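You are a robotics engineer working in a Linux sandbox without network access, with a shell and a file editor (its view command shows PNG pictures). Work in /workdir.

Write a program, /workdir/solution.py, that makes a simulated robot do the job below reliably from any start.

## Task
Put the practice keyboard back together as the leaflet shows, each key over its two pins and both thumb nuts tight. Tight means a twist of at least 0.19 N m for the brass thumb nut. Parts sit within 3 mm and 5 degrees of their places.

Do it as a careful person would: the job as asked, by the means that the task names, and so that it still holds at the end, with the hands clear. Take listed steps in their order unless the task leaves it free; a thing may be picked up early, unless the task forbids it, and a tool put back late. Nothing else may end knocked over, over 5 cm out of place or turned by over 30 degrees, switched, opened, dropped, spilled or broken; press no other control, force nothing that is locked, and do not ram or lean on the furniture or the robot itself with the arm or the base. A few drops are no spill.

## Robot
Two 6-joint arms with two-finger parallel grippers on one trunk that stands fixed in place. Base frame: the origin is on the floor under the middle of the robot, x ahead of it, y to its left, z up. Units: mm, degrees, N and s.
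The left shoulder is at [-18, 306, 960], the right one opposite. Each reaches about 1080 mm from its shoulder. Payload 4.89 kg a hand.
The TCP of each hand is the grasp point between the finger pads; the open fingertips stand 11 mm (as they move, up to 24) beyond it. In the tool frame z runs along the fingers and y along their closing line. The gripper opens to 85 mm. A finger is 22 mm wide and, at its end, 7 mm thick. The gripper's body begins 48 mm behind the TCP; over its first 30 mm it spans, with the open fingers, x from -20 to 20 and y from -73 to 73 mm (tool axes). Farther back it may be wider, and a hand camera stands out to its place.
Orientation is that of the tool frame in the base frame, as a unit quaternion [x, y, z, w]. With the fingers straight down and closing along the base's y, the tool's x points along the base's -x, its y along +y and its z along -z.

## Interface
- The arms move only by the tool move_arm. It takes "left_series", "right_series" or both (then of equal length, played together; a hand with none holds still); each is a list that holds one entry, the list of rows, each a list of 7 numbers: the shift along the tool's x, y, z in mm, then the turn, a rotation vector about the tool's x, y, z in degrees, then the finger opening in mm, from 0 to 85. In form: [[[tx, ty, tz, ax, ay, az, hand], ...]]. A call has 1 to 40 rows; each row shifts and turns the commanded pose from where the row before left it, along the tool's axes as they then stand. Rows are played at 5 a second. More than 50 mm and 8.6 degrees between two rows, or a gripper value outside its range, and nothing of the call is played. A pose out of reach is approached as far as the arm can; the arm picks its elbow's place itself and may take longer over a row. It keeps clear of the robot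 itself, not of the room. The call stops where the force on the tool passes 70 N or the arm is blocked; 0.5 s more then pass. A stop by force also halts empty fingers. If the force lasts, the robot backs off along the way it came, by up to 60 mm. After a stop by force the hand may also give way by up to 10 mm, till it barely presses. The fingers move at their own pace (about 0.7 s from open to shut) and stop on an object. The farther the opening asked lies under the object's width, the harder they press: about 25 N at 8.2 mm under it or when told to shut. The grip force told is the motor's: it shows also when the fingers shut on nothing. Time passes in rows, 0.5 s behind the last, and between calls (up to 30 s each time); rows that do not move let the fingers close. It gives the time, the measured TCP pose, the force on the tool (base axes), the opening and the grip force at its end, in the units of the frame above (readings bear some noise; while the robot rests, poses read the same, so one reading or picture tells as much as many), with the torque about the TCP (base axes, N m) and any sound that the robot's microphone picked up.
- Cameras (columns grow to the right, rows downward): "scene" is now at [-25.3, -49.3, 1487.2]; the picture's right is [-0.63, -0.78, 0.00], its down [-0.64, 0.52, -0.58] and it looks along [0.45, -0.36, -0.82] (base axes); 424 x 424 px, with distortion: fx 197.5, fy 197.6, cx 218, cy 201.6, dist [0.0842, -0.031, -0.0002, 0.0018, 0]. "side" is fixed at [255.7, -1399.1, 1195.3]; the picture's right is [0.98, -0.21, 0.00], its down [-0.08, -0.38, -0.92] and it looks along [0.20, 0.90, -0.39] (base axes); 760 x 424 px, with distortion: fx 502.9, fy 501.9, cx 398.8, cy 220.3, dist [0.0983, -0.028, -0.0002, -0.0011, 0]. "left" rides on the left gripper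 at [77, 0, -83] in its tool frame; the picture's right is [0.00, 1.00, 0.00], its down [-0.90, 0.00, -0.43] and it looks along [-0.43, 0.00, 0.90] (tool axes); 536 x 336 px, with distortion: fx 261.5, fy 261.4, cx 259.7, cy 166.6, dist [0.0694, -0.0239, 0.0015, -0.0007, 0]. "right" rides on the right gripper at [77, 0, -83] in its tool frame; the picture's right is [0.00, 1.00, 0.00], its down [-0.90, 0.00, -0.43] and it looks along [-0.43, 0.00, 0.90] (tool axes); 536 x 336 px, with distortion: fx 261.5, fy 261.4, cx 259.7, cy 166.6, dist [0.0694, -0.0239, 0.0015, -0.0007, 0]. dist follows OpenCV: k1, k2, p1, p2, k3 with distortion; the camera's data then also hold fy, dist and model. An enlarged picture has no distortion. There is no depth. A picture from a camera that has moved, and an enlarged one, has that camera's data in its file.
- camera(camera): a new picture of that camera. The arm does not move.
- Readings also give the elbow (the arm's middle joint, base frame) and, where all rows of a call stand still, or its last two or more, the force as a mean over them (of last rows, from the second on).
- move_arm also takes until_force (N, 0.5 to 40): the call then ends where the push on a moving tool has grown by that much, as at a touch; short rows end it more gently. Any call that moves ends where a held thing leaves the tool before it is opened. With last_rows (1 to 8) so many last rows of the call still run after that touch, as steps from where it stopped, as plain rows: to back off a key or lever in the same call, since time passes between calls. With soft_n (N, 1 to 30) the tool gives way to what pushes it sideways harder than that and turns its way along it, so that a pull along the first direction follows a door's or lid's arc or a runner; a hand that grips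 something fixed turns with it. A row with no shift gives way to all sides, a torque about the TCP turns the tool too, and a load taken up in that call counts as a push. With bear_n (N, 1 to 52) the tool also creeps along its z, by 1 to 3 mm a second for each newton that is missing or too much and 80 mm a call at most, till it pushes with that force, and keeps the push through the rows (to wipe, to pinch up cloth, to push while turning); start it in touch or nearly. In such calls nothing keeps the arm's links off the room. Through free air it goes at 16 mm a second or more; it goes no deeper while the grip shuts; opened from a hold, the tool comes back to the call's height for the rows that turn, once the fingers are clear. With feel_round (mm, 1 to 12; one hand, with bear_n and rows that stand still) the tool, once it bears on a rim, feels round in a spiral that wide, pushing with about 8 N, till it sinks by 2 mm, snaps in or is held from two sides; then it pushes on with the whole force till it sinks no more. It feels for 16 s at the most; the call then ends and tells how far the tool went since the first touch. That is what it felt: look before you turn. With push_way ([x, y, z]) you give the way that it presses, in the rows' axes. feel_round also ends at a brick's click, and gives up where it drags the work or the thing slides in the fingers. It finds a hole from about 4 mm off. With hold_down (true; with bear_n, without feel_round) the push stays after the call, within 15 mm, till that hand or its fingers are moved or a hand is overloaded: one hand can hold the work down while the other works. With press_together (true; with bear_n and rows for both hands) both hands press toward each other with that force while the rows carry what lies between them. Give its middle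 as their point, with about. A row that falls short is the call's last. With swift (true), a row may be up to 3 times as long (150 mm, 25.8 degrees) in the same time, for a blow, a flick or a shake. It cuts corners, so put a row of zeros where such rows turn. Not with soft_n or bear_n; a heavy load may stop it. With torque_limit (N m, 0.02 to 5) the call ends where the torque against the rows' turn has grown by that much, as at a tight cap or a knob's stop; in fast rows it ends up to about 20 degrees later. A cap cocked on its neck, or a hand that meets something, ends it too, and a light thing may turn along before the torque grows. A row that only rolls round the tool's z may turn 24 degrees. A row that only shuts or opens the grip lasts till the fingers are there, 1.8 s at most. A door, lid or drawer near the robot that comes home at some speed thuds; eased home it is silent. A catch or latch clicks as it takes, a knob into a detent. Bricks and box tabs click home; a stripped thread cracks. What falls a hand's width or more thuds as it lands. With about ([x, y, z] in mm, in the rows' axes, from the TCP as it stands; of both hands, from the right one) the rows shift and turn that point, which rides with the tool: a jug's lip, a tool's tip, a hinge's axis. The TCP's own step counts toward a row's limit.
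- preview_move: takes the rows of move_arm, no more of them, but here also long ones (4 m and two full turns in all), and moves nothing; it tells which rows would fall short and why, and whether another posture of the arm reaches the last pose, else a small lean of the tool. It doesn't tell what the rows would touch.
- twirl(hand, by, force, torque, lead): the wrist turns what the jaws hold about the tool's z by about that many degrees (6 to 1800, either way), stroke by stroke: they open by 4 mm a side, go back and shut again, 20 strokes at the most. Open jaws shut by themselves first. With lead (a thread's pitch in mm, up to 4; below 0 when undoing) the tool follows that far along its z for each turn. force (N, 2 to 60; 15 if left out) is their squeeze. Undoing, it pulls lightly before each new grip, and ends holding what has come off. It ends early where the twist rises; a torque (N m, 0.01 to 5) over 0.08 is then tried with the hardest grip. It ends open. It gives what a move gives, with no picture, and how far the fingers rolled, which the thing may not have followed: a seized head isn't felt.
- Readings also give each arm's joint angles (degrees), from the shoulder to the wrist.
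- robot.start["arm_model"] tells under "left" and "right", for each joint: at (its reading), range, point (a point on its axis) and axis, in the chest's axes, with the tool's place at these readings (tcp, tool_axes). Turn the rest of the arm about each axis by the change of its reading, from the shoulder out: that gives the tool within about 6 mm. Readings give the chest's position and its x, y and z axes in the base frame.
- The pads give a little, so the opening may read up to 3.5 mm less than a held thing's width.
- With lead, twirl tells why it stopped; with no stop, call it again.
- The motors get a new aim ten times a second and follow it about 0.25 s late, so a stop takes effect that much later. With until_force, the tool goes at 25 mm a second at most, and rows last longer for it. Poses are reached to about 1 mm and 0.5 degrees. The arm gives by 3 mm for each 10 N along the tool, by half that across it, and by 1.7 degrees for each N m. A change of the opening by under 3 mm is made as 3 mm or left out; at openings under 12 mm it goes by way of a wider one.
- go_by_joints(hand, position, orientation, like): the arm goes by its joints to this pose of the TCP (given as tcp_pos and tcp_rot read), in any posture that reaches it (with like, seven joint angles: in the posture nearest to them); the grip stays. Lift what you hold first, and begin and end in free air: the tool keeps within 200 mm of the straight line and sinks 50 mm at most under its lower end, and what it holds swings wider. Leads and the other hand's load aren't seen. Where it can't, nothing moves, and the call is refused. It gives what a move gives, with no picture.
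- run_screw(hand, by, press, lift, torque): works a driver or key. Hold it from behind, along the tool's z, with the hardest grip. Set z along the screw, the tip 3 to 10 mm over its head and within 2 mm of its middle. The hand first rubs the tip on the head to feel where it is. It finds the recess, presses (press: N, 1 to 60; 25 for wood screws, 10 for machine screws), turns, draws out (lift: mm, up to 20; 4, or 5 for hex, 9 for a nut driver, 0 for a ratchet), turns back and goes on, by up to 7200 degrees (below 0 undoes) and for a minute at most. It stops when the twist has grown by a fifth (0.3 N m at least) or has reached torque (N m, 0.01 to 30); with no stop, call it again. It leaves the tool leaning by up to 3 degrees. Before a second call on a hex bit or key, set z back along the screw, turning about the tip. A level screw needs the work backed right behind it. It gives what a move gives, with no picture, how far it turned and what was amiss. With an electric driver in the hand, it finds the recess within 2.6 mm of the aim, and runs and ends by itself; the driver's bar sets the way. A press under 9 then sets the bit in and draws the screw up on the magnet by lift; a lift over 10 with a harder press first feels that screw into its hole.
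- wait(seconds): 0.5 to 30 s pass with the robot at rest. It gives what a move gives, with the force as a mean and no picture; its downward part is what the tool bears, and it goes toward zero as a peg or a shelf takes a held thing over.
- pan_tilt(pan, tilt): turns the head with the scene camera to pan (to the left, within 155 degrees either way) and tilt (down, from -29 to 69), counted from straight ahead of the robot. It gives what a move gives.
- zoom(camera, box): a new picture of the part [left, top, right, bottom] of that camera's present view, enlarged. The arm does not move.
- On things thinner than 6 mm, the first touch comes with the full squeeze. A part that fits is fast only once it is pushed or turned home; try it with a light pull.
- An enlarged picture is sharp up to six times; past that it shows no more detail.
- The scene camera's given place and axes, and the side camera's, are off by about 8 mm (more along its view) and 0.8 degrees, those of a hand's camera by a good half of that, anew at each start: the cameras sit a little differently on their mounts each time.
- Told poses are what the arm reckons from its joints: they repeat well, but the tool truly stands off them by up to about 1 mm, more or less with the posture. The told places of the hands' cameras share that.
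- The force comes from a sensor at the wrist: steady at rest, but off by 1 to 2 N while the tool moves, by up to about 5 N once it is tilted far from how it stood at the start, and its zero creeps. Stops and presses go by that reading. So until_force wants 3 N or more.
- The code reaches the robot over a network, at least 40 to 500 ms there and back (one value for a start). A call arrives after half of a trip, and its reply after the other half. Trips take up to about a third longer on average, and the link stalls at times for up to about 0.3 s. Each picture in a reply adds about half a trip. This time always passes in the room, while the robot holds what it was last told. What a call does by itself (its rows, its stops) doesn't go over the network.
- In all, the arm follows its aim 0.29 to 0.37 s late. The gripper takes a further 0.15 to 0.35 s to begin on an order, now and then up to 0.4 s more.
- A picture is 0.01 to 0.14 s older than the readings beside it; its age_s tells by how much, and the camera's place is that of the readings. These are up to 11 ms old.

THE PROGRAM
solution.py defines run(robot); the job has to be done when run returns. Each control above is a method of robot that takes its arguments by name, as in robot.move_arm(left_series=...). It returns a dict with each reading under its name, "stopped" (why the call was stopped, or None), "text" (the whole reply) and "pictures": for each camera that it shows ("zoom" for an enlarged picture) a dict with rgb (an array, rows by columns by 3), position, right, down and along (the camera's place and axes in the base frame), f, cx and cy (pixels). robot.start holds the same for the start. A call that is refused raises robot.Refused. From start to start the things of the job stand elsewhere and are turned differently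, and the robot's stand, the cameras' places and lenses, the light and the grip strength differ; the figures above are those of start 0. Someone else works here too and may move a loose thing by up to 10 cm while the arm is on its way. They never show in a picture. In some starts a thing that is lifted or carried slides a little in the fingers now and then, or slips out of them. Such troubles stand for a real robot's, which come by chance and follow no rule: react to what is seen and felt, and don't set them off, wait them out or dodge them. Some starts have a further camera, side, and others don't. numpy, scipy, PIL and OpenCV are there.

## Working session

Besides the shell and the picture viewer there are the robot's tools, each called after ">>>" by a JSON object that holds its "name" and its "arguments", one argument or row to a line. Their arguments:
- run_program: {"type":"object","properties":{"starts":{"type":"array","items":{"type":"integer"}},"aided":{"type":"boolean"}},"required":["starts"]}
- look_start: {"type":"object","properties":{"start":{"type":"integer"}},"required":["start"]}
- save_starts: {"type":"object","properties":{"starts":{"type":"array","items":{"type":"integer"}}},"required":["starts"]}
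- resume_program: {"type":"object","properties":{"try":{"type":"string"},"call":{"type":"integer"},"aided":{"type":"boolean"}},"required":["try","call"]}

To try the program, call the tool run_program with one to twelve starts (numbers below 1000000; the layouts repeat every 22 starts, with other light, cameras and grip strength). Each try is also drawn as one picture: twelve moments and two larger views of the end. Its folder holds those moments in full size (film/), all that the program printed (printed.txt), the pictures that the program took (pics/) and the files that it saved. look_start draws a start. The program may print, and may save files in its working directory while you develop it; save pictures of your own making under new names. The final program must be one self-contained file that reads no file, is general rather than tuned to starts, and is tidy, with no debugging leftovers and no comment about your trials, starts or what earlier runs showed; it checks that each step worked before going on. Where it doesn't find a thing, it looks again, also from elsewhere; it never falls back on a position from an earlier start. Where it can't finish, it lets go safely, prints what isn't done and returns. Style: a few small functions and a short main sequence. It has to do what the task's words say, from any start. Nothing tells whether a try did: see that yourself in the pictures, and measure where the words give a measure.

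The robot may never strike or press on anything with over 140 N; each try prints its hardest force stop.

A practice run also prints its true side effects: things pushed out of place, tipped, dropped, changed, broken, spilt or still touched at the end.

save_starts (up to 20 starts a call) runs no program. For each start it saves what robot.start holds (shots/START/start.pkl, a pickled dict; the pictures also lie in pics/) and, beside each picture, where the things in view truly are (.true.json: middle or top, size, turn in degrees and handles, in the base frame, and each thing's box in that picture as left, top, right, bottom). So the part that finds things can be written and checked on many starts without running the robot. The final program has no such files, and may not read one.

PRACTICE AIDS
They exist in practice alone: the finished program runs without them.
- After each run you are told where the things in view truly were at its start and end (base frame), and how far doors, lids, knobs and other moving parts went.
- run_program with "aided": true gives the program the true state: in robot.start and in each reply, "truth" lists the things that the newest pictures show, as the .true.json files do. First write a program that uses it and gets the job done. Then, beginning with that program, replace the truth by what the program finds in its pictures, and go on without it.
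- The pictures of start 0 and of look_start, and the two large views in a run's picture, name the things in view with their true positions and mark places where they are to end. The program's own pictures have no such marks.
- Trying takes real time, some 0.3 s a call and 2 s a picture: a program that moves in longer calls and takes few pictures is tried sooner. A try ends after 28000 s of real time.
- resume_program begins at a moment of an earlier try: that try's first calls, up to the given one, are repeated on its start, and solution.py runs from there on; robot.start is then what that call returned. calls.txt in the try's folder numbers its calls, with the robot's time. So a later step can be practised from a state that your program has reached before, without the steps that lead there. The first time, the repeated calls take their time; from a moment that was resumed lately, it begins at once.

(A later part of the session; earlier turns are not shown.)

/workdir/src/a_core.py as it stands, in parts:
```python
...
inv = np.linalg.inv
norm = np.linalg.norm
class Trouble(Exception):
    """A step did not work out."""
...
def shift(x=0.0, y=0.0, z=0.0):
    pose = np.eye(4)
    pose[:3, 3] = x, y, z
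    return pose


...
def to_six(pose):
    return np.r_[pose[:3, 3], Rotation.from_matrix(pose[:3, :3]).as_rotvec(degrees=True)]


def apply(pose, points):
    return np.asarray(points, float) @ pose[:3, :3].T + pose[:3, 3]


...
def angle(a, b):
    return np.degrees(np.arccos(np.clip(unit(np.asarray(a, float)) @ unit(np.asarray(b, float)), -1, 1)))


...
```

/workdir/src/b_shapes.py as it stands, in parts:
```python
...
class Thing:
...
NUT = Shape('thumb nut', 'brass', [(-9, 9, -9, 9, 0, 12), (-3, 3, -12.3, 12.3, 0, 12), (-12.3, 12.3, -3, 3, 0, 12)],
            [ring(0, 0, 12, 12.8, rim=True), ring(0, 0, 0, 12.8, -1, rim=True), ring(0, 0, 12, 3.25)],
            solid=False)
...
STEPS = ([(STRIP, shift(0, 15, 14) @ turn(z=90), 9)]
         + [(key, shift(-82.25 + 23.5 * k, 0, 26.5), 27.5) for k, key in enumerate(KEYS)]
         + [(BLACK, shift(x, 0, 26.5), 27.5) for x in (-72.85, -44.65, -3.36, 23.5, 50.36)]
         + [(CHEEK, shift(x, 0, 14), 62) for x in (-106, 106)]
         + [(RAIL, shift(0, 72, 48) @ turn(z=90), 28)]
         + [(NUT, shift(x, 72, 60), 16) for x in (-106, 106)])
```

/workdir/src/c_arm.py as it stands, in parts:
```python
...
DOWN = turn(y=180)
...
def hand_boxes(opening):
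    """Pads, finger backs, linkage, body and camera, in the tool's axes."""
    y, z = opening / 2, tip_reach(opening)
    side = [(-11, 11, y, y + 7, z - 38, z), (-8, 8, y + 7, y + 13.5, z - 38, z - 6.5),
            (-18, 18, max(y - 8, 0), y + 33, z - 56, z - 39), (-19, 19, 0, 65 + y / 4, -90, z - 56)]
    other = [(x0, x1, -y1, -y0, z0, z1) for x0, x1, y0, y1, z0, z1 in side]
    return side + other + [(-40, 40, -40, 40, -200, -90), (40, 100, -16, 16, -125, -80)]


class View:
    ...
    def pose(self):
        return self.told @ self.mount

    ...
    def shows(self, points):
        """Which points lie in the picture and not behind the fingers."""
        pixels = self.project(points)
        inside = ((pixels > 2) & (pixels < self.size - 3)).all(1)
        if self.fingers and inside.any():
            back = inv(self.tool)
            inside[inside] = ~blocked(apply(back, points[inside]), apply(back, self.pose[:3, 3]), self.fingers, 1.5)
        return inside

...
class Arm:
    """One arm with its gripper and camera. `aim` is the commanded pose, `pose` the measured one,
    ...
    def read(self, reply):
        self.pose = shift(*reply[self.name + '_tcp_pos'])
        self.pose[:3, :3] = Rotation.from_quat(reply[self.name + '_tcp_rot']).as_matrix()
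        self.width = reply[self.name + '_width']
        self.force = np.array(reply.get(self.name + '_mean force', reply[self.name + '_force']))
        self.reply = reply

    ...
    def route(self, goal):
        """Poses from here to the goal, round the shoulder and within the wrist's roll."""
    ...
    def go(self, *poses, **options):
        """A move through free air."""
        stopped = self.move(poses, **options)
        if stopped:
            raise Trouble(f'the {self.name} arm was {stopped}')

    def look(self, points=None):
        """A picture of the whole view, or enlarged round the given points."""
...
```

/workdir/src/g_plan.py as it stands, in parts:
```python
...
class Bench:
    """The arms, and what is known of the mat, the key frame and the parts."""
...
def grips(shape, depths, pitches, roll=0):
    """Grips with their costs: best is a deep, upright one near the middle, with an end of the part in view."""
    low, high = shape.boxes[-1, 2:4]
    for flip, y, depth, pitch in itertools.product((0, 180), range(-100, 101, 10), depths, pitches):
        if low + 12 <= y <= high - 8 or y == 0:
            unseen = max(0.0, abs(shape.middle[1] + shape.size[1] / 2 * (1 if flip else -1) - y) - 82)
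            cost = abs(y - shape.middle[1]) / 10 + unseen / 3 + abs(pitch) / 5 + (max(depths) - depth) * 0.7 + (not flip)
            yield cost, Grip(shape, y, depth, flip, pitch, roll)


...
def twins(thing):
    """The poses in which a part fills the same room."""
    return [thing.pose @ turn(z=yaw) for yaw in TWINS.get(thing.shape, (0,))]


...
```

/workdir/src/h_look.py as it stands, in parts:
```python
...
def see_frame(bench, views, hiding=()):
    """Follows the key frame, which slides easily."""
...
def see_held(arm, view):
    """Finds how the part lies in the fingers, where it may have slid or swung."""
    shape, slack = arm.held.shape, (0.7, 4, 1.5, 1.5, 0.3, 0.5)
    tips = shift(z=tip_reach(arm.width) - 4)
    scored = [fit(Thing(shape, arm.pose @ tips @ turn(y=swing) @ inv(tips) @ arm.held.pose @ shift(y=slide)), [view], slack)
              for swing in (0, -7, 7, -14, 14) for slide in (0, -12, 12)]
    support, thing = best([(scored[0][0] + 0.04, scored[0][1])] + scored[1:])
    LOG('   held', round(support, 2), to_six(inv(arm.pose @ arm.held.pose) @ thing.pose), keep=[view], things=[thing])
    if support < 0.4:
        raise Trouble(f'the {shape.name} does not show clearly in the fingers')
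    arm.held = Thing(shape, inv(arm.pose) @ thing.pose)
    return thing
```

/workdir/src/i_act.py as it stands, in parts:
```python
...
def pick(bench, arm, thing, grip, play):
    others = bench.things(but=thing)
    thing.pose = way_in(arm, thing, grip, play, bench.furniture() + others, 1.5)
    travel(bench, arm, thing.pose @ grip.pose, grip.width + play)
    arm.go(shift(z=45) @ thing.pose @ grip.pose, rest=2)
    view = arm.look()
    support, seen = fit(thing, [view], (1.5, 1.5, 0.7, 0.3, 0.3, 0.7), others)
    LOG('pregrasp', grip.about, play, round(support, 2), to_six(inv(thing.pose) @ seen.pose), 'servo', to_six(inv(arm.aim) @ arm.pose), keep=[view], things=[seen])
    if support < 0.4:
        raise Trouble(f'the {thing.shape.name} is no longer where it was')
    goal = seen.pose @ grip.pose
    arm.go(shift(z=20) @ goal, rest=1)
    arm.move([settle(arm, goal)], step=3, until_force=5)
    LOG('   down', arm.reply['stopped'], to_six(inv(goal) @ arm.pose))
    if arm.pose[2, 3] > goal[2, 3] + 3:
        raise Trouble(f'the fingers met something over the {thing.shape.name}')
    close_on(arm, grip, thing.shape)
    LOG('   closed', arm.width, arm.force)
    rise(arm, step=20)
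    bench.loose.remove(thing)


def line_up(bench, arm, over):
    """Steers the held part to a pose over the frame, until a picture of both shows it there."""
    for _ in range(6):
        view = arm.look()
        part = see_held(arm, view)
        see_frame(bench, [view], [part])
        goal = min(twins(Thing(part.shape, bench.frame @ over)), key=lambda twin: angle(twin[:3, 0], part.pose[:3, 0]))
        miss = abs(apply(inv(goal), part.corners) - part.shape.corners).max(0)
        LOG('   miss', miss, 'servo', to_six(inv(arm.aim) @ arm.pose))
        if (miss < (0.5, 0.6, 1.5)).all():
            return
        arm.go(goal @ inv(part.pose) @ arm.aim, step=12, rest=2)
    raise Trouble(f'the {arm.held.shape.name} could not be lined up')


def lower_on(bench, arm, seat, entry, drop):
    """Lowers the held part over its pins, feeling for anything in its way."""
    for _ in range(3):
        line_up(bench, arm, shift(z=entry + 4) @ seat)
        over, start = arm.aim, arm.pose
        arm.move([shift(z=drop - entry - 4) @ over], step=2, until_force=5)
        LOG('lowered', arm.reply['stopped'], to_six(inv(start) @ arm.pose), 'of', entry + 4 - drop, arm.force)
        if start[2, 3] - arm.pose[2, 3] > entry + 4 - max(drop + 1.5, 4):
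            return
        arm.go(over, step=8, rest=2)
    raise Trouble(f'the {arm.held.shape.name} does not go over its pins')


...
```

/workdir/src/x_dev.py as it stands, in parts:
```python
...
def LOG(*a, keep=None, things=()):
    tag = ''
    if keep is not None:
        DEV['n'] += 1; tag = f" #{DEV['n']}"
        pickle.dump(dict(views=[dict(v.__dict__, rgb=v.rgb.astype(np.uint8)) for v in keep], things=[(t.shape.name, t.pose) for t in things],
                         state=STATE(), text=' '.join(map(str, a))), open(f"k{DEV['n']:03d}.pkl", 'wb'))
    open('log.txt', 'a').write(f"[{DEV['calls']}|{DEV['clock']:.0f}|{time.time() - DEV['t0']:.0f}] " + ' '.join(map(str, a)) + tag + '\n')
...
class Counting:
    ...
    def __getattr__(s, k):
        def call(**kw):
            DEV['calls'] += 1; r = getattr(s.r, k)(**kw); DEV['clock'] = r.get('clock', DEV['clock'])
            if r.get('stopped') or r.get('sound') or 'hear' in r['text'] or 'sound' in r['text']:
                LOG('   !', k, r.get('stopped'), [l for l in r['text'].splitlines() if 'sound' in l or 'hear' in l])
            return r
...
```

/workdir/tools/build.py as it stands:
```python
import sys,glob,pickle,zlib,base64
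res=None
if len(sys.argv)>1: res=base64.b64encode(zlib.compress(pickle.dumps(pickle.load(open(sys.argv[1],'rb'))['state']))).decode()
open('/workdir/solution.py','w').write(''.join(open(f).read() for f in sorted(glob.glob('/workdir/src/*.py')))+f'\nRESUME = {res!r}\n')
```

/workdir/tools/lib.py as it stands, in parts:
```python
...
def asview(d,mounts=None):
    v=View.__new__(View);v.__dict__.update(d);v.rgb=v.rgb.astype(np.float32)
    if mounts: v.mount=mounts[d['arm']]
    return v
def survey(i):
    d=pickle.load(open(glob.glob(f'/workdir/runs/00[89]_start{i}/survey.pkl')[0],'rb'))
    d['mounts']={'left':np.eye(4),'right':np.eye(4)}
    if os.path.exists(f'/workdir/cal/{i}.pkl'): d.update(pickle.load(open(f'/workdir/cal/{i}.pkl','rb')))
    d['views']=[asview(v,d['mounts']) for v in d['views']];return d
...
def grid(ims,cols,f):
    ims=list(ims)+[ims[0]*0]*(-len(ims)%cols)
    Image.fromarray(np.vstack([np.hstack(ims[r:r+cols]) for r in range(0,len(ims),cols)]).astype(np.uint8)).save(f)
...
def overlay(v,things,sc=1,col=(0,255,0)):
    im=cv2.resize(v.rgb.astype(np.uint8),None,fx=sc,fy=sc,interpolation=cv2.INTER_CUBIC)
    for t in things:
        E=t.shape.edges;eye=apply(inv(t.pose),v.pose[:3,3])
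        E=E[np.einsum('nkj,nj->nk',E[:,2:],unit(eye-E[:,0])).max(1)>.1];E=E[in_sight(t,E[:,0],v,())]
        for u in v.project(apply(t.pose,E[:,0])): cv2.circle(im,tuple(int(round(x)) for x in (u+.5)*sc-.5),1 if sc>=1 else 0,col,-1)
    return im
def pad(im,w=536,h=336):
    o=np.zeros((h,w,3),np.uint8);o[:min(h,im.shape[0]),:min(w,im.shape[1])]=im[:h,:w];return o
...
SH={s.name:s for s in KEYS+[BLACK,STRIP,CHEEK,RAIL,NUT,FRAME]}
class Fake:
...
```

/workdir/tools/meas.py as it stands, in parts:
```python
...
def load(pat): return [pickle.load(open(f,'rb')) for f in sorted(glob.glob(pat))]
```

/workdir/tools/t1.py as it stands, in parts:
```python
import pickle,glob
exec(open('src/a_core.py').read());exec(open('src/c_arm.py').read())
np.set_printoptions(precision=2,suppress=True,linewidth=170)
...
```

>>> {"name": "run_program", "arguments": {
  "starts": [0],
  "aided": true
}}

```text
start 0: the program ran to its end; ended at 157 s after 83 calls; force stops 0; side effects: keys white0 is still touched; picture: runs/010_start0/film.png
truly, at the start (base frame, mm): key frame middle [479.0, -527.0, 798.0], turned -90.0 degrees; red dot key middle [386.0, -235.0, 769.0], turned -90.0 degrees; black key middle [374.0, -707.0, 775.0], turned -90.0 degrees; orange dot key middle [661.0, -280.0, 769.0], turned 85.0 degrees; black key middle [374.0, -755.0, 775.0], turned -90.0 degrees; yellow dot key middle [387.0, -123.0, 769.0], turned -90.0 degrees; green dot key middle [333.0, -406.0, 769.0], turned -175.0 degrees; black key middle [374.0, -803.0, 775.0], turned -90.0 degrees; teal dot key middle [576.0, -236.0, 769.0], turned -90.0 degrees; black key middle [374.0, -851.0, 775.0], turned -90.0 degrees; blue dot key middle [386.0, -179.0, 769.0], turned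 -90.0 degrees; black key middle [374.0, -899.0, 775.0], turned -90.0 degrees; purple dot key middle [576.0, -348.0, 769.0], turned -90.0 degrees; wide red dot key middle [386.0, -291.0, 769.0], turned -90.0 degrees; contact strip middle [482.0, -876.0, 764.0], turned 100.0 degrees; cheek block middle [576.0, -180.0, 776.0], turned -90.0 degrees
truly, at the end (base frame, mm): key frame middle [479.0, -527.0, 798.0], turned -90.0 degrees; red dot key middle [482.0, -444.0, 826.0], turned -90.0 degrees; black key middle [374.0, -707.0, 775.0], turned -90.0 degrees; orange dot key middle [661.0, -280.0, 769.0], turned 85.0 degrees; black key middle [374.0, -755.0, 775.0], turned -90.0 degrees; yellow dot key middle [387.0, -123.0, 769.0], turned -90.0 degrees; green dot key middle [333.0, -406.0, 769.0], turned -175.0 degrees; black key middle [374.0, -803.0, 775.0], turned -90.0 degrees; teal dot key middle [576.0, -236.0, 769.0], turned -90.0 degrees; black key middle [374.0, -851.0, 775.0], turned -90.0 degrees; blue dot key middle [386.0, -179.0, 769.0], turned -90.0 degrees; black key middle [374.0, -899.0, 775.0], turned -90.0 degrees; purple dot key middle [576.0, -348.0, 769.0], turned -90.0 degrees; wide red dot key middle [386.0, -291.0, 769.0], turned -90.0 degrees; contact strip middle [494.0, -528.0, 782.0], turned 90.0 degrees; cheek block middle [576.0, -180.0, 776.0], turned -90.0 degrees
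eback (most recent call last):
  File "solution.py", line 1049, in run
    assemble(bench, shape, seat, entry)
    ~~~~~~~~^^^^^^^^^^^^^^^^^^^^^^^^^^^
  File "solution.py", line 993, in assemble
    lower_on(bench, arm, seat, entry, drop)
    ~~~~~~~~^^^^^^^^^^^^^^^^^^^^^^^^^^^^^^^
  File "solution.py", line 966, in lower_on
    line_up(bench, arm, shift(z=entry + 4) @ seat)
    ~~~~~~~^^^^^^^^^^^^^^^^^^^^^^^^^^^^^^^^^^^^^^^
  File "solution.py", line 960, in line_up
    raise Trouble(f'the {arm.held.shape.name} could not be lined up')
<run_path>.Trouble: the red dot key could not be lined up
```

```bash
cd /workdir
git add -A >/dev/null; git commit -qm wip; head -40 runs/010_start0/log.txt | cut -c1-200
```

```text
[34|56|56] calibrate right 6 6 [ 3.81  2.66 -0.75 -0.42  0.6   0.31] [ 478.62 -527.08  762.13    0.01   -0.03  -90.19]
[34|56|67] stock 19 sought 19 #1
[35|72|78] === STEP 0 contact strip #2
[39|79|85] close 1.06 [ 0.91 -0.    0.31 -0.05  0.57 -0.04] z 5.245204853642463 #3
[42|84|89] pregrasp {'y': 10, 'depth': 7, 'flip': 180, 'pitch': 0, 'roll': 0} 14 0.84 [-0.11 -0.59 -0.09  0.02  0.06 -0.12] servo [ 0.44 -0.36  0.41  0.16 -0.04 -0.28] #4
[44|88|92]    down None [ 0.62 -0.29 -0.18  0.09 -0.06  0.08]
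[45|89|94]    closed 12.0 [-0.1   0.02  0.73]
[48|94|102]    held 0.83 [ 0.04 -0.74 -0.69  0.43  0.02  0.06] #5
[48|94|102]    frame 0.85 [ 0.71 -0.08  0.13  0.04  0.04 -0.02]
[48|94|102]    miss [ 0.55  0.59 64.18] servo [ 0.61  0.16  0.32  0.03 -0.14 -0.03]
[50|97|107]    held 0.79 [-0.1   0.72 -0.75  0.21 -0.01 -0.13] #6
[50|97|107]    frame 0.89 [-0.13  0.05 -0.01 -0.06  0.01 -0.  ]
[50|97|107]    miss [0.4  0.04 0.95] servo [-0.07 -0.01 -0.2   0.11  0.1  -0.14]
[51|100|111]    ! move_arm stopped in row 7 (right hand): the force on the tool changed by as much as was asked; the commanded pose now lies on the row's line, as far along as the tool got []
[51|100|111] lowered stopped in row 7 (right hand): the force on the tool changed by as much as was asked; the commanded pose now lies on the row's line, as far along as the tool got [-0.07  0.5  11.6
[57|110|121]    frame 0.8 [-0.68  0.18  0.19  0.11 -0.05 -0.02]
[57|110|121] seated 0.82 [-0.16 -0.61  0.87 -0.04  0.38  0.02] #7
[58|112|122] === STEP 1 red dot key #8
[62|118|129] close 1.1 [-0.49  0.16 -0.35 -0.09  0.28  0.03] z 10.187699497705808 #9
[65|126|136] pregrasp {'y': 0, 'depth': 9, 'flip': 180, 'pitch': 0, 'roll': 0} 14 0.81 [ 0.44 -0.27  0.46  0.01  0.02  0.01] servo [ 0.66 -0.53 -1.64  0.5   0.    0.14] #10
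[67|130|139]    down None [ 0.74  0.83  0.61 -0.21 -0.12  0.15]
[68|132|141]    closed 13.1 [-0.35 -0.32  0.51]
[72|145|159]    held 0.84 [ 0.48 -0.43 -0.55 -0.47  0.01  0.05] #11
[72|145|159]    frame 0.87 [ 0.42  0.06 -0.03 -0.15 -0.07  0.03]
[72|145|159]    miss [ 0.6   0.39 34.78] servo [ 0.2  -0.51 -0.96  0.24 -0.    0.11]
[74|147|162]    held 0.84 [-0.35  0.62  0.98  1.12 -0.01  0.09] #12
[74|147|162]    frame 0.85 [ 0.12 -0.6   0.15  0.02  0.    0.03]
[74|147|162]    miss [0.38 0.67 2.03] servo [-0.44  0.27 -0.56  0.22  0.01  0.2 ]
[76|149|165]    held 0.81 [ 0.02  0.76  0.44  0.49 -0.   -0.03] #13
[76|149|165]    frame 0.88 [-0.27  0.05 -0.14 -0.01 -0.03 -0.02]
[76|149|165]    miss [0.63 1.26 1.58] servo [ 0.22 -0.42 -0.99  0.54 -0.13  0.24]
[78|151|168]    held 0.79 [-0.04 -3.51  1.36 -5.57  0.02  0.08] #14
[78|151|168]    frame 0.87 [ 0.21 -0.11  0.33  0.02 -0.   -0.01]
[78|151|168]    miss [0.14 3.76 8.22] servo [ 0.17 -0.28 -0.72  0.41 -0.01  0.28]
[80|153|171]    held 0.86 [0.18 0.84 0.42 0.89 0.01 0.02] #15
[80|153|171]    frame 0.9 [-0.06  0.12 -0.34 -0.02 -0.06 -0.01]
[80|153|171]    miss [0.49 0.7  2.37] servo [-0.83 -0.38 -1.1   0.09 -0.09  0.22]
[82|155|173]    held 0.85 [-0.04 -0.05 -0.04  0.36 -0.    0.01] #16
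[82|155|173]    frame 0.85 [-0.21  0.01  0.24 -0.07 -0.02 -0.03]
[82|155|173]    miss [0.4  0.8  1.35] servo [ 0.08 -0.25 -0.69  0.52 -0.06  0.16]bash: git: command not found
bash: git: command not found
```

```bash
cd /workdir; cat >> tools/lib.py <<'E'
def kept(run,n):
    d=pickle.load(open(glob.glob(f'/workdir/runs/{run}/k{int(n):03d}.pkl')[0],'rb'))
    d['views']=[asview(v) for v in d['views']];d['things']=[Thing(SH[n],p) for n,p in d['things']];return d
def bench_from(d):
    st=d['state'];s=dict(survey(0)['start']);s.update(st['start']);b=Bench(Fake(s))
    b.mat, b.frame, b.loose, b.seated = st['mat'], st['frame'], [Thing(SH[n], p) for n, p in st['loose']], [s[:2] for s in STEPS[:st['seated']]]
    for a, e in zip(b.arms, st['arms']):
        a.__dict__.update(e); a.held = a.held and Thing(SH[a.held[0]], a.held[1]);a.pose=a.aim.copy()
    return b
E
cat > tools/show.py <<'E'
exec(open('/workdir/tools/lib.py').read())
# show.py run scale cols n n ...
ims=[];sc=float(sys.argv[2])
for n in sys.argv[4:]:
    d=kept(sys.argv[1],n)
    for v in d['views']:
        im=pad(overlay(v,d['things'],sc),int(536*sc),int(336*sc));cv2.putText(im,n,(5,20),0,.7,(255,255,0),2);ims.append(im)
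grid(ims,int(sys.argv[3]),'/workdir/view/m.png')
E
python tools/show.py 010_start0 1 3 5 11 13 14 15 16
```

```text
(no output)
```

View /workdir/view/m.png

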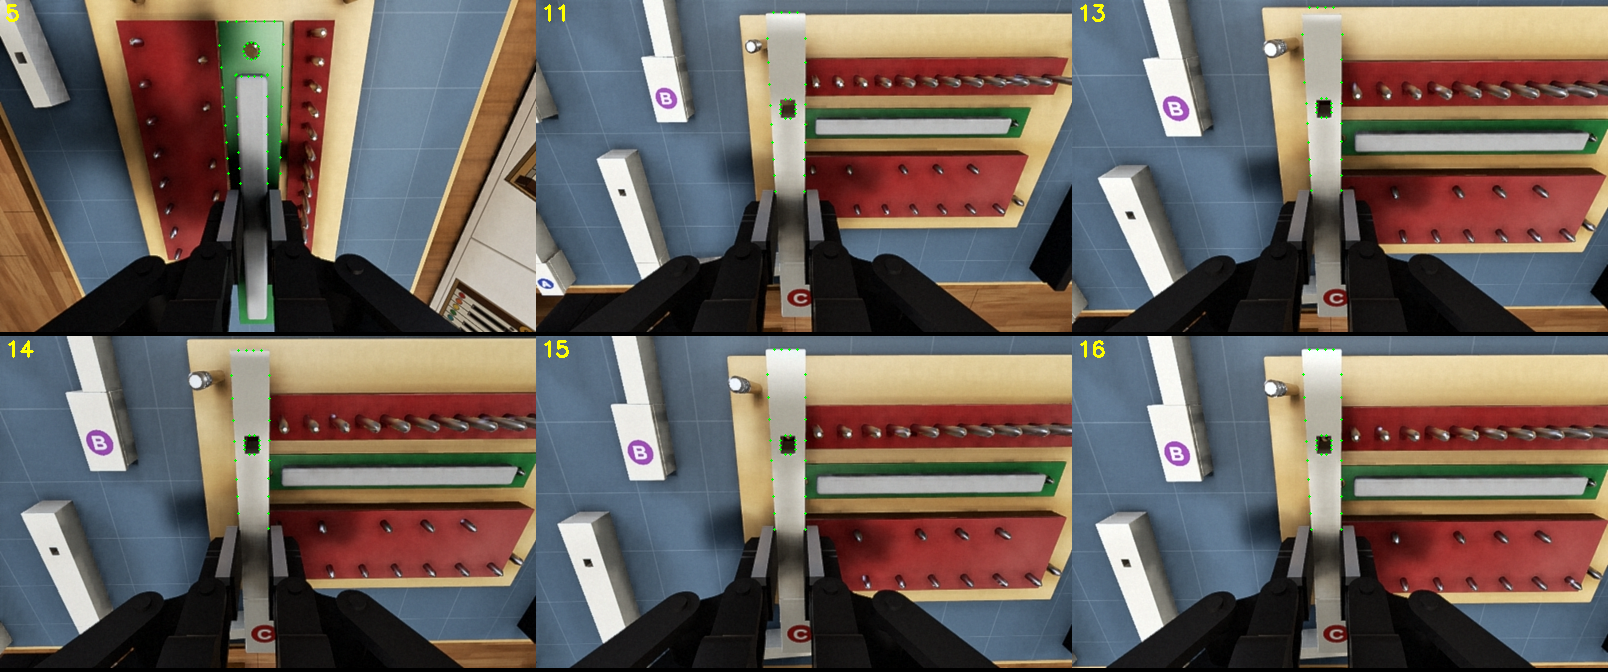

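```bash
cd /workdir; python - <<'E'
s=open('src/c_arm.py').read()
s=s.replace("(-18, 18, max(y - 8, 0), y + 33, z - 56, z - 39), (-19, 19, 0, 65 + y / 4, -90, z - 56)]","(-18, 18, max(y - 8, min(y, 13)), y + 33, z - 56, z - 39), (-19, 19, min(y, 13), 65 + y / 4, -90, z - 56)]")
s=s.replace("[(-40, 40, -40, 40, -200, -90),","[(-20, 20, -15, 15, -90, -50), (-40, 40, -40, 40, -200, -90),").replace("[:8]","[:9]").replace("self.fingers, 1.5)","self.fingers, 0.8)")
open('src/c_arm.py','w').write(s)
s=open('src/g_plan.py').read()
s=s.replace("- y) - 82)","- y) - 76)")
open('src/g_plan.py','w').write(s)
E
cat src/a_core.py src/b_shapes.py src/c_arm.py > solution.py; cat >> solution.py <<'E'
def run(robot):
    np.set_printoptions(precision=2, suppress=True, linewidth=190)
    a=Arm(robot,'right');P=shift(480,-500,900)@DOWN;a.go(*a.route(P),rest=2)
    f=open('log.txt','w')
    def rep(t): f.write(f"{t} {a.reply['clock']:.1f} {to_six(inv(a.aim)@a.pose)}\n")
    rep('arrive')
    for k in range(4): a.go(a.aim,rest=k*3);rep('zero')
    for k in range(8): a.go(shift(z=-1)@a.aim,rest=2);rep('z-1')
    for k in range(6): a.go(shift(x=.2)@a.aim,rest=2);rep('x.2')
    for k in range(6): a.go(shift(z=30*(-1)**k)@a.aim,rest=2,step=10);rep('z30')
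    for k in range(4): a.go(shift(z=30*(-1)**k)@a.aim,rest=2,step=2);rep('z30slow')
    for k in range(6): a.go(shift(z=-5)@a.aim,rest=2,step=2);rep('z-5')
E
```

```text
(no output)
```

>>> {"name": "run_program", "arguments": {
  "starts": [0],
  "aided": true
}}

```text
start 0: the program ran to its end; ended at 72 s after 35 calls; force stops 0; side effects: none; picture: runs/011_start0/film.png
truly, at the start (base frame, mm): key frame middle [479.0, -527.0, 798.0], turned -90.0 degrees; red dot key middle [386.0, -235.0, 769.0], turned -90.0 degrees; black key middle [374.0, -707.0, 775.0], turned -90.0 degrees; orange dot key middle [661.0, -280.0, 769.0], turned 85.0 degrees; black key middle [374.0, -755.0, 775.0], turned -90.0 degrees; yellow dot key middle [387.0, -123.0, 769.0], turned -90.0 degrees; green dot key middle [333.0, -406.0, 769.0], turned -175.0 degrees; black key middle [374.0, -803.0, 775.0], turned -90.0 degrees; teal dot key middle [576.0, -236.0, 769.0], turned -90.0 degrees; black key middle [374.0, -851.0, 775.0], turned -90.0 degrees; blue dot key middle [386.0, -179.0, 769.0], turned -90.0 degrees; black key middle [374.0, -899.0, 775.0], turned -90.0 degrees; purple dot key middle [576.0, -348.0, 769.0], turned -90.0 degrees; wide red dot key middle [386.0, -291.0, 769.0], turned -90.0 degrees; contact strip middle [482.0, -876.0, 764.0], turned 100.0 degrees; cheek block middle [576.0, -180.0, 776.0], turned -90.0 degrees
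truly, at the end (base frame, mm): key frame middle [479.0, -527.0, 798.0], turned -90.0 degrees; red dot key middle [386.0, -235.0, 769.0], turned -90.0 degrees; black key middle [374.0, -707.0, 775.0], turned -90.0 degrees; orange dot key middle [661.0, -280.0, 769.0], turned 85.0 degrees; black key middle [374.0, -755.0, 775.0], turned -90.0 degrees; yellow dot key middle [387.0, -123.0, 769.0], turned -90.0 degrees; green dot key middle [333.0, -406.0, 769.0], turned -175.0 degrees; black key middle [374.0, -803.0, 775.0], turned -90.0 degrees; teal dot key middle [576.0, -236.0, 769.0], turned -90.0 degrees; black key middle [374.0, -851.0, 775.0], turned -90.0 degrees; blue dot key middle [386.0, -179.0, 769.0], turned -90.0 degrees; black key middle [374.0, -899.0, 775.0], turned -90.0 degrees; purple dot key middle [576.0, -348.0, 769.0], turned -90.0 degrees; wide red dot key middle [386.0, -291.0, 769.0], turned -90.0 degrees; contact strip middle [482.0, -876.0, 764.0], turned 100.0 degrees; cheek block middle [576.0, -180.0, 776.0], turned -90.0 degrees
```

```bash
cd /workdir; cat runs/011_start0/log.txt
```

```text
arrive 4.0 [ 0.9  -0.2   1.1   0.11  0.11  0.23]
zero 5.1 [ 0.9  -0.2   1.1   0.11  0.11  0.23]
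zero 6.7 [ 0.9  -0.2   1.1   0.11  0.11  0.23]
zero 9.0 [ 0.9  -0.2   1.1   0.11  0.11  0.23]
zero 11.9 [ 0.9  -0.2   1.1   0.11  0.11  0.23]
z-1 13.3 [0.9  0.1  1.1  0.11 0.11 0.23]
z-1 14.8 [0.8  0.3  0.8  0.11 0.11 0.23]
z-1 16.3 [ 1.   -0.    0.8   0.11  0.11  0.23]
z-1 17.8 [1.   0.2  0.9  0.11 0.11 0.23]
z-1 19.3 [0.9  0.2  0.9  0.11 0.11 0.23]
z-1 20.8 [1.   0.1  1.2  0.11 0.11 0.23]
z-1 22.2 [0.8  0.1  0.9  0.11 0.11 0.23]
z-1 23.7 [0.9  0.1  0.9  0.11 0.11 0.23]
x.2 25.1 [1.1  0.1  0.9  0.11 0.11 0.23]
x.2 26.6 [ 0.6  -0.6   0.9   0.11  0.11  0.23]
x.2 28.1 [ 0.8  -0.6   0.9   0.11  0.11  0.23]
x.2 29.6 [0.5  0.2  0.8  0.11 0.11 0.23]
x.2 31.1 [0.7  0.1  0.8  0.11 0.11 0.23]
x.2 32.5 [0.9  0.1  0.8  0.11 0.11 0.23]
z30 34.4 [ 0.7  -0.    1.3   0.11  0.11  0.23]
z30 36.3 [0.6  0.1  1.   0.11 0.11 0.23]
z30 38.1 [0.7  0.2  0.5  0.11 0.11 0.23]
z30 40.0 [0.5  0.2  1.   0.11 0.11 0.23]
z30 41.9 [0.6  0.2  0.8  0.11 0.11 0.23]
z30 43.8 [0.5  0.1  0.6  0.11 0.11 0.23]
z30slow 48.1 [0.6  0.4  0.5  0.11 0.11 0.23]
z30slow 52.4 [0.5  0.2  1.2  0.11 0.11 0.23]
z30slow 56.6 [0.8  0.3  1.1  0.11 0.11 0.23]
z30slow 60.9 [0.7  0.2  0.7  0.11 0.11 0.23]
z-5 62.8 [0.4  0.2  0.9  0.11 0.11 0.23]
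z-5 64.7 [0.3  0.2  1.2  0.11 0.11 0.23]
z-5 66.5 [0.2  0.2  0.8  0.11 0.11 0.23]
z-5 68.4 [0.3  0.2  1.1  0.11 0.11 0.23]
z-5 70.3 [0.6  0.1  1.3  0.11 0.11 0.23]
z-5 72.2 [0.2  0.1  1.4  0.11 0.11 0.23]
```

```bash
cd /workdir
python - <<'E'
s=open('src/i_act.py').read()
a=s.index("def line_up");b=s.index("def lower_on")
s=s[:a]+'''def line_up(bench, arm, over):
    """Steers the held part to a pose over the frame, until a picture of both shows it there."""
    allowed = np.array((0.35, 0.35, 1.5) if arm.held.shape is NUT else (0.6, 0.7, 2.0))
    for attempt in range(7):
        view = arm.look()
        part = see_held(arm, view)
        see_frame(bench, [view], [part])
        goal = min(twins(Thing(part.shape, bench.frame @ over)), key=lambda twin: angle(twin[:3, 0], part.pose[:3, 0]))
        miss = apply(inv(goal), part.corners) - part.shape.corners
        LOG('   miss', abs(miss).max(0))
        if (abs(miss) < allowed * max(1.0, attempt / 3)).all():
            return
        square = (np.ptp(miss, axis=0) < allowed * 1.2).all()
        step = shift(*goal[:3, :3] @ -(miss.min(0) + miss.max(0)) / 2) if square else goal @ inv(part.pose)
        arm.go(step @ arm.aim, step=12, rest=2)
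    raise Trouble(f'the {arm.held.shape.name} could not be lined up')


'''+s[b:]
s=s.replace("LOG('lowered', arm.reply['stopped'],","LOG('lowered',").replace("LOG('   down', arm.reply['stopped'],","LOG('   down',").replace(", 'servo', to_six(inv(arm.aim) @ arm.pose), keep",", keep")
open('src/i_act.py','w').write(s)
s=open('src/h_look.py').read()
s=s.replace("""    arm.held = Thing(shape, inv(arm.pose) @ thing.pose)
""","""    if norm(apply(arm.pose, arm.held.corners) - thing.corners, axis=1).max() > 3:
        arm.held = Thing(shape, inv(arm.pose) @ thing.pose)
""").replace("scored[0][0] + 0.04","scored[0][0] + 0.06").replace("(0.7, 4, 1.5, 1.5, 0.3, 0.5)","(0.7, 3, 1, 1, 0.3, 0.5)").replace("for slide in (0, -12, 12)","for slide in (0, -8, 8, -16, 16)")
open('src/h_look.py','w').write(s)
s=open('src/x_dev.py').read()
s=s.replace("k, r.get('stopped'), [l","k, str(r.get('stopped'))[:100], [l")
open('src/x_dev.py','w').write(s)
E
python tools/build.py runs/010_start0/k008.pkl
```

```text
(no output)
```

>>> {"name": "resume_program", "arguments": {
  "try": "010_start0",
  "call": 58,
  "aided": true
}}

```text
start 0: the program ran to its end; ended at 874 s after 417 calls; force stops 0; side effects: none; picture: runs/012_start0/film.png
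truly, at the start (base frame, mm): key frame middle [479.0, -527.0, 798.0], turned -90.0 degrees; red dot key middle [386.0, -235.0, 769.0], turned -90.0 degrees; black key middle [374.0, -707.0, 775.0], turned -90.0 degrees; orange dot key middle [661.0, -280.0, 769.0], turned 85.0 degrees; black key middle [374.0, -755.0, 775.0], turned -90.0 degrees; yellow dot key middle [387.0, -123.0, 769.0], turned -90.0 degrees; green dot key middle [333.0, -406.0, 769.0], turned -175.0 degrees; black key middle [374.0, -803.0, 775.0], turned -90.0 degrees; teal dot key middle [576.0, -236.0, 769.0], turned -90.0 degrees; black key middle [374.0, -851.0, 775.0], turned -90.0 degrees; blue dot key middle [386.0, -179.0, 769.0], turned -90.0 degrees; black key middle [374.0, -899.0, 775.0], turned -90.0 degrees; purple dot key middle [576.0, -348.0, 769.0], turned -90.0 degrees; wide red dot key middle [386.0, -291.0, 769.0], turned -90.0 degrees; contact strip middle [482.0, -876.0, 764.0], turned 100.0 degrees; cheek block middle [576.0, -180.0, 776.0], turned -90.0 degrees
truly, at the end (base frame, mm): key frame middle [478.0, -527.0, 798.0], turned -90.0 degrees; red dot key middle [479.0, -446.0, 799.0], turned -90.0 degrees; black key middle [504.0, -550.0, 805.0], turned -90.0 degrees; orange dot key middle [479.0, -469.0, 799.0], turned -90.0 degrees; black key middle [505.0, -523.0, 805.0], turned -90.0 degrees; yellow dot key middle [479.0, -492.0, 799.0], turned -90.0 degrees; green dot key middle [480.0, -515.0, 799.0], turned -90.0 degrees; black key middle [505.0, -454.0, 805.0], turned -90.0 degrees; teal dot key middle [480.0, -539.0, 799.0], turned -90.0 degrees; black key middle [504.0, -482.0, 805.0], turned -90.0 degrees; blue dot key middle [480.0, -562.0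, 799.0], turned -89.0 degrees; black key middle [505.0, -577.0, 805.0], turned -90.0 degrees; purple dot key middle [480.0, -586.0, 799.0], turned -90.0 degrees; wide red dot key middle [480.0, -610.0, 799.0], turned -90.0 degrees; contact strip middle [493.0, -528.0, 782.0], turned 90.0 degrees; cheek block middle [480.0, -421.0, 794.0], turned -90.0 degrees
^^^^^^^^^^^
  File "solution.py", line 993, in assemble
    pick(bench, arm, thing, grip, play)
    ~~~~^^^^^^^^^^^^^^^^^^^^^^^^^^^^^^^
  File "solution.py", line 945, in pick
    rise(arm, step=20)
    ~~~~^^^^^^^^^^^^^^
  File "solution.py", line 749, in rise
    arm.go(arm.raised(arm.aim, CRUISE), **options)
    ~~~~~~^^^^^^^^^^^^^^^^^^^^^^^^^^^^^^^^^^^^^^^^
  File "solution.py", line 352, in go
    raise Trouble(f'the {self.name} arm was {stopped}')
<run_path>.Trouble: the right arm was stopped in row 5 (right hand): the held thing left the tool; the commanded pose is now the measured one
```

```bash
cd /workdir; mkdir -p bak; cp -r src bak/v1; grep -E "STEP|lowered|seated|close |!" runs/012_start0/log.txt | cut -c1-130 | sed 's/  */ /g'; tail -32 runs/012_start0/log.txt | head -12 | cut -c1-200; grep -c miss runs/012_start0/log.txt
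```

```text
[1|113|109] === STEP 1 red dot key #1
[5|119|116] close 1.09 [-0.29 0.04 -0.5 -0.04 0.31 0.05] z 10.041458385262558 #2
[20|155|164] ! move_arm stopped in row 16 (right hand): the force on the tool changed by as much as was asked; the commanded []
[20|155|164] lowered [ 4.23 -0.21 27.11 0. 0.11 0. ] of 31.5 [0.7 0. 0.6]
[27|165|181] ! move_arm stopped in row 16 (right hand): the force on the tool changed by as much as was asked; the commanded []
[27|165|181] lowered [ 2.78 -0.28 27.86 0. 0.23 0. ] of 31.5 [1.5 0. 0.7]
[33|178|193] seated 0.83 [-0.24 -0.97 0.02 -0. 0.01 -0.19] #10
[34|179|194] === STEP 2 orange dot key #11
[38|185|201] close 1.12 [ 0.16 -0.26 0.21 0.1 0.25 -0.1 ] z 10.532670669240474 #12
[50|209|232] lowered [ 1.2 0.3 27.77 0. -0. 0. ] of 28.0 [ 0.2 -0.1 -0.2]
[56|221|244] seated 0.85 [ 0.17 -0.74 0.22 0.03 -0.18 0.04] #16
[57|223|245] === STEP 3 yellow dot key #17
[61|230|253] close 1.09 [-0.09 0.1 -0.02 -0.02 -0.35 0.08] z 10.492148051509957 #18
[74|262|294] lowered [-0.27 -1. 28.8 0. 0. 0. ] of 28.0 [ 0.1 -0.5 -0.2]
[80|275|306] seated 0.84 [-0.16 -0.81 0.11 0.01 -0.21 0.03] #22
[81|276|307] === STEP 4 green dot key #23
[85|281|312] close 1.1 [-0.24 -0.02 0.01 0.06 -0.25 -0.13] z 10.391566419490573 #24
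[97|310|348] lowered [ 0.3 -0. 24.4 -0. -0. 0. ] of 25.0 [ 0. -0.5 -0.2]
[103|322|362] seated 0.89 [-0.04 -0.2 0.34 0.03 0.05 -0.35] #28
[104|323|363] === STEP 5 teal dot key #29
[108|330|370] close 1.06 [-0.17 0.27 0.45 0.02 -0.02 0.01] z 10.85187305520617 #30
[120|351|397] lowered [ 0.53 0.3 28.9 -0. 0. -0. ] of 28.0 [-0.3 -0.3 0.4]
[126|360|406] seated 0.86 [-0.33 -0.36 0.29 0.03 -0.24 0.08] #34
[127|361|408] === STEP 6 blue dot key #35
[131|368|415] close 1.12 [-0.32 0.03 -0.35 -0.1 -0.13 0.07] z 10.181091378300835 #36
[146|403|459] lowered [ 0.22 -0.25 27.2 0. -0. -0. ] of 28.0 [-0.4 -0.4 0.3]
[152|415|470] seated 0.86 [-0.09 -0.18 0.36 -0.01 -0.32 0.56] #41
[153|417|471] === STEP 7 purple dot key #42
[157|423|478] close 1.08 [-0.22 0.58 0.27 0.17 0.46 0.03] z 10.527598775270803 #43
[175|450|514] lowered [ 0.36 0.46 28.21 -0. -0. 0. ] of 28.0 [ 0.4 -0.4 0.4]
[181|459|524] seated 0.86 [-0.15 -0.35 0.44 -0.08 -0.29 -0.26] #50
[182|460|525] === STEP 8 wide red dot key #51
[186|467|532] close 1.11 [-0.62 0.06 -0.42 0.04 0.67 -0.02] z 10.060635287763603 #52
[198|489|558] lowered [-0.1 -0.1 24.4 0. 0. -0. ] of 25.0 [-0.4 -0.1 0. ]
[204|498|567] seated 0.89 [ 0.43 -0.54 0.14 -0. -0.1 -0.29] #56
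[205|499|568] === STEP 9 black key #57
[209|505|575] close 0.64 [ 0.24 0.53 -0.25 0.41 -0.09 0.34] z 15.766275905214798 #58
[229|538|620] lowered [-0.38 -0.05 32.21 0. -0. 0. ] of 31.5 [-0.2 -0.2 0.2]
[235|550|633] seated 0.67 [-0.31 0.42 0.57 -0.56 -0.12 -0.38] #66
[236|551|634] === STEP 10 black key #67
[240|558|641] close 0.66 [-0.21 0.92 -0.11 0.29 0.47 0.07] z 15.96919667372174 #68
[258|588|681] lowered [-0.29 -0.28 30.8 -0. 0.11 0. ] of 31.5 [-0.1 0. 1.8]
[264|600|695] seated 0.71 [ 1.04 -0.29 -0.27 0.57 -1.26 0.21] #75
[265|602|696] === STEP 11 black key #76
[269|608|702] close 0.69 [ 0.37 0.75 -0.5 0.49 0.12 0.23] z 15.667941862803218 #77
[281|632|733] lowered [ 0.46 0.31 31.7 -0. -0. -0. ] of 31.5 [-0.2 0.3 0.2]
[287|644|745] seated 0.71 [ 0.66 0.69 -0.6 -0.22 -1.51 -0. ] #81
[288|645|746] === STEP 12 black key #82
[292|651|753] close 0.69 [ 0.01 0.77 -0.47 0.23 0.63 -0.04] z 15.51385070163451 #83
[310|681|791] lowered [-0.51 -0.45 28.01 -0.12 0. -0.11] of 28.0 [-0.2 -0.7 0.4]
[316|693|804] seated 0.73 [ 0.63 0.07 -0.39 0.16 -1.61 0. ] #90
[317|694|805] === STEP 13 black key #91
[321|700|811] close 0.7 [-0.63 0.73 0.45 0.2 0.88 -0.11] z 15.681946433558323 #92
[339|730|853] lowered [-0.3 0.31 27.91 0. -0. 0. ] of 28.0 [-0.3 0.1 0.9]
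[345|742|868] seated 0.7 [ 0.14 0.27 0.54 0.6 -1.44 -0.17] #99
[346|743|869] === STEP 14 cheek block #100
[350|750|876] close 1.01 [-0.22 0.57 0.04 -0.03 0.2 0.11] z 17.70628772171392 #101
[365|782|917] ! move_arm stopped in row 4 (right hand): the force on the tool changed by as much as was asked; the commanded [
[365|782|917] lowered [-0.57 -0.1 4.7 0. 0. 0. ] of 59.5 [-1.1 0.2 0.3]
[376|800|942] lowered [ 0.12 -0.34 60.01 -0. -0. -0. ] of 59.5 [ 0. -0.2 0.5]
[382|812|956] seated 0.85 [-0.49 -0. 2.03 -0.07 -0.34 -0.15] #111
[383|813|957] === STEP 15 cheek block #112
[387|820|963] close 1.04 [ 0.03 0.49 -0.28 0. -0.33 -0. ] z 17.618049145691884 #113
[399|846|1000] lowered [-0.49 0. 59.1 -0. -0.11 0. ] of 59.5 [-0.3 -0.4 2.5]
[405|855|1024] seated 0.89 [ 0.08 -0.91 1.93 -0.07 0.3 -0.28] #117
[406|856|1025] === STEP 16 rail #118
[410|862|1030] close 1.07 [-0.16 0.03 0.8 -0.1 1.19 -0.03] z 6.2535085244485344 #119
[417|874|1042] ! move_arm stopped in row 5 (right hand): the held thing left the tool; the commanded pose is now the measured 
[396|836|981]    held 0.9 [0.13 0.85 0.36 0.42 0.01 0.14] #115
[396|836|981]    frame 0.83 [-0.    0.14 -0.    0.    0.    0.03]
[396|836|981]    miss [ 1.45  0.52 12.36]
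[398|838|985]    held 0.89 [0.04 0.74 0.39 0.43 0.   0.2 ] #116
[398|838|985]    frame 0.82 [ 0.   -0.04  0.   -0.   -0.   -0.01]
[398|838|985]    miss [0.39 0.33 0.47]
[399|846|1000] lowered [-0.49  0.   59.1  -0.   -0.11  0.  ] of 59.5 [-0.3 -0.4  2.5]
[405|855|1023]    frame 0.85 [-0.83  0.32 -0.19 -0.01  0.06 -0.03]
[405|855|1024] seated 0.89 [ 0.08 -0.91  1.93 -0.07  0.3  -0.28] #117
[406|856|1025] === STEP 16 rail #118
[410|862|1030] close 1.07 [-0.16  0.03  0.8  -0.1   1.19 -0.03] z 6.2535085244485344 #119
[413|867|1035] pregrasp {'y': 40, 'depth': 9, 'flip': 180, 'pitch': 0, 'roll': 0} 14 0.83 [-0.09 -0.43 -0.09 -0.08 -0.    0.02] #120
57
```

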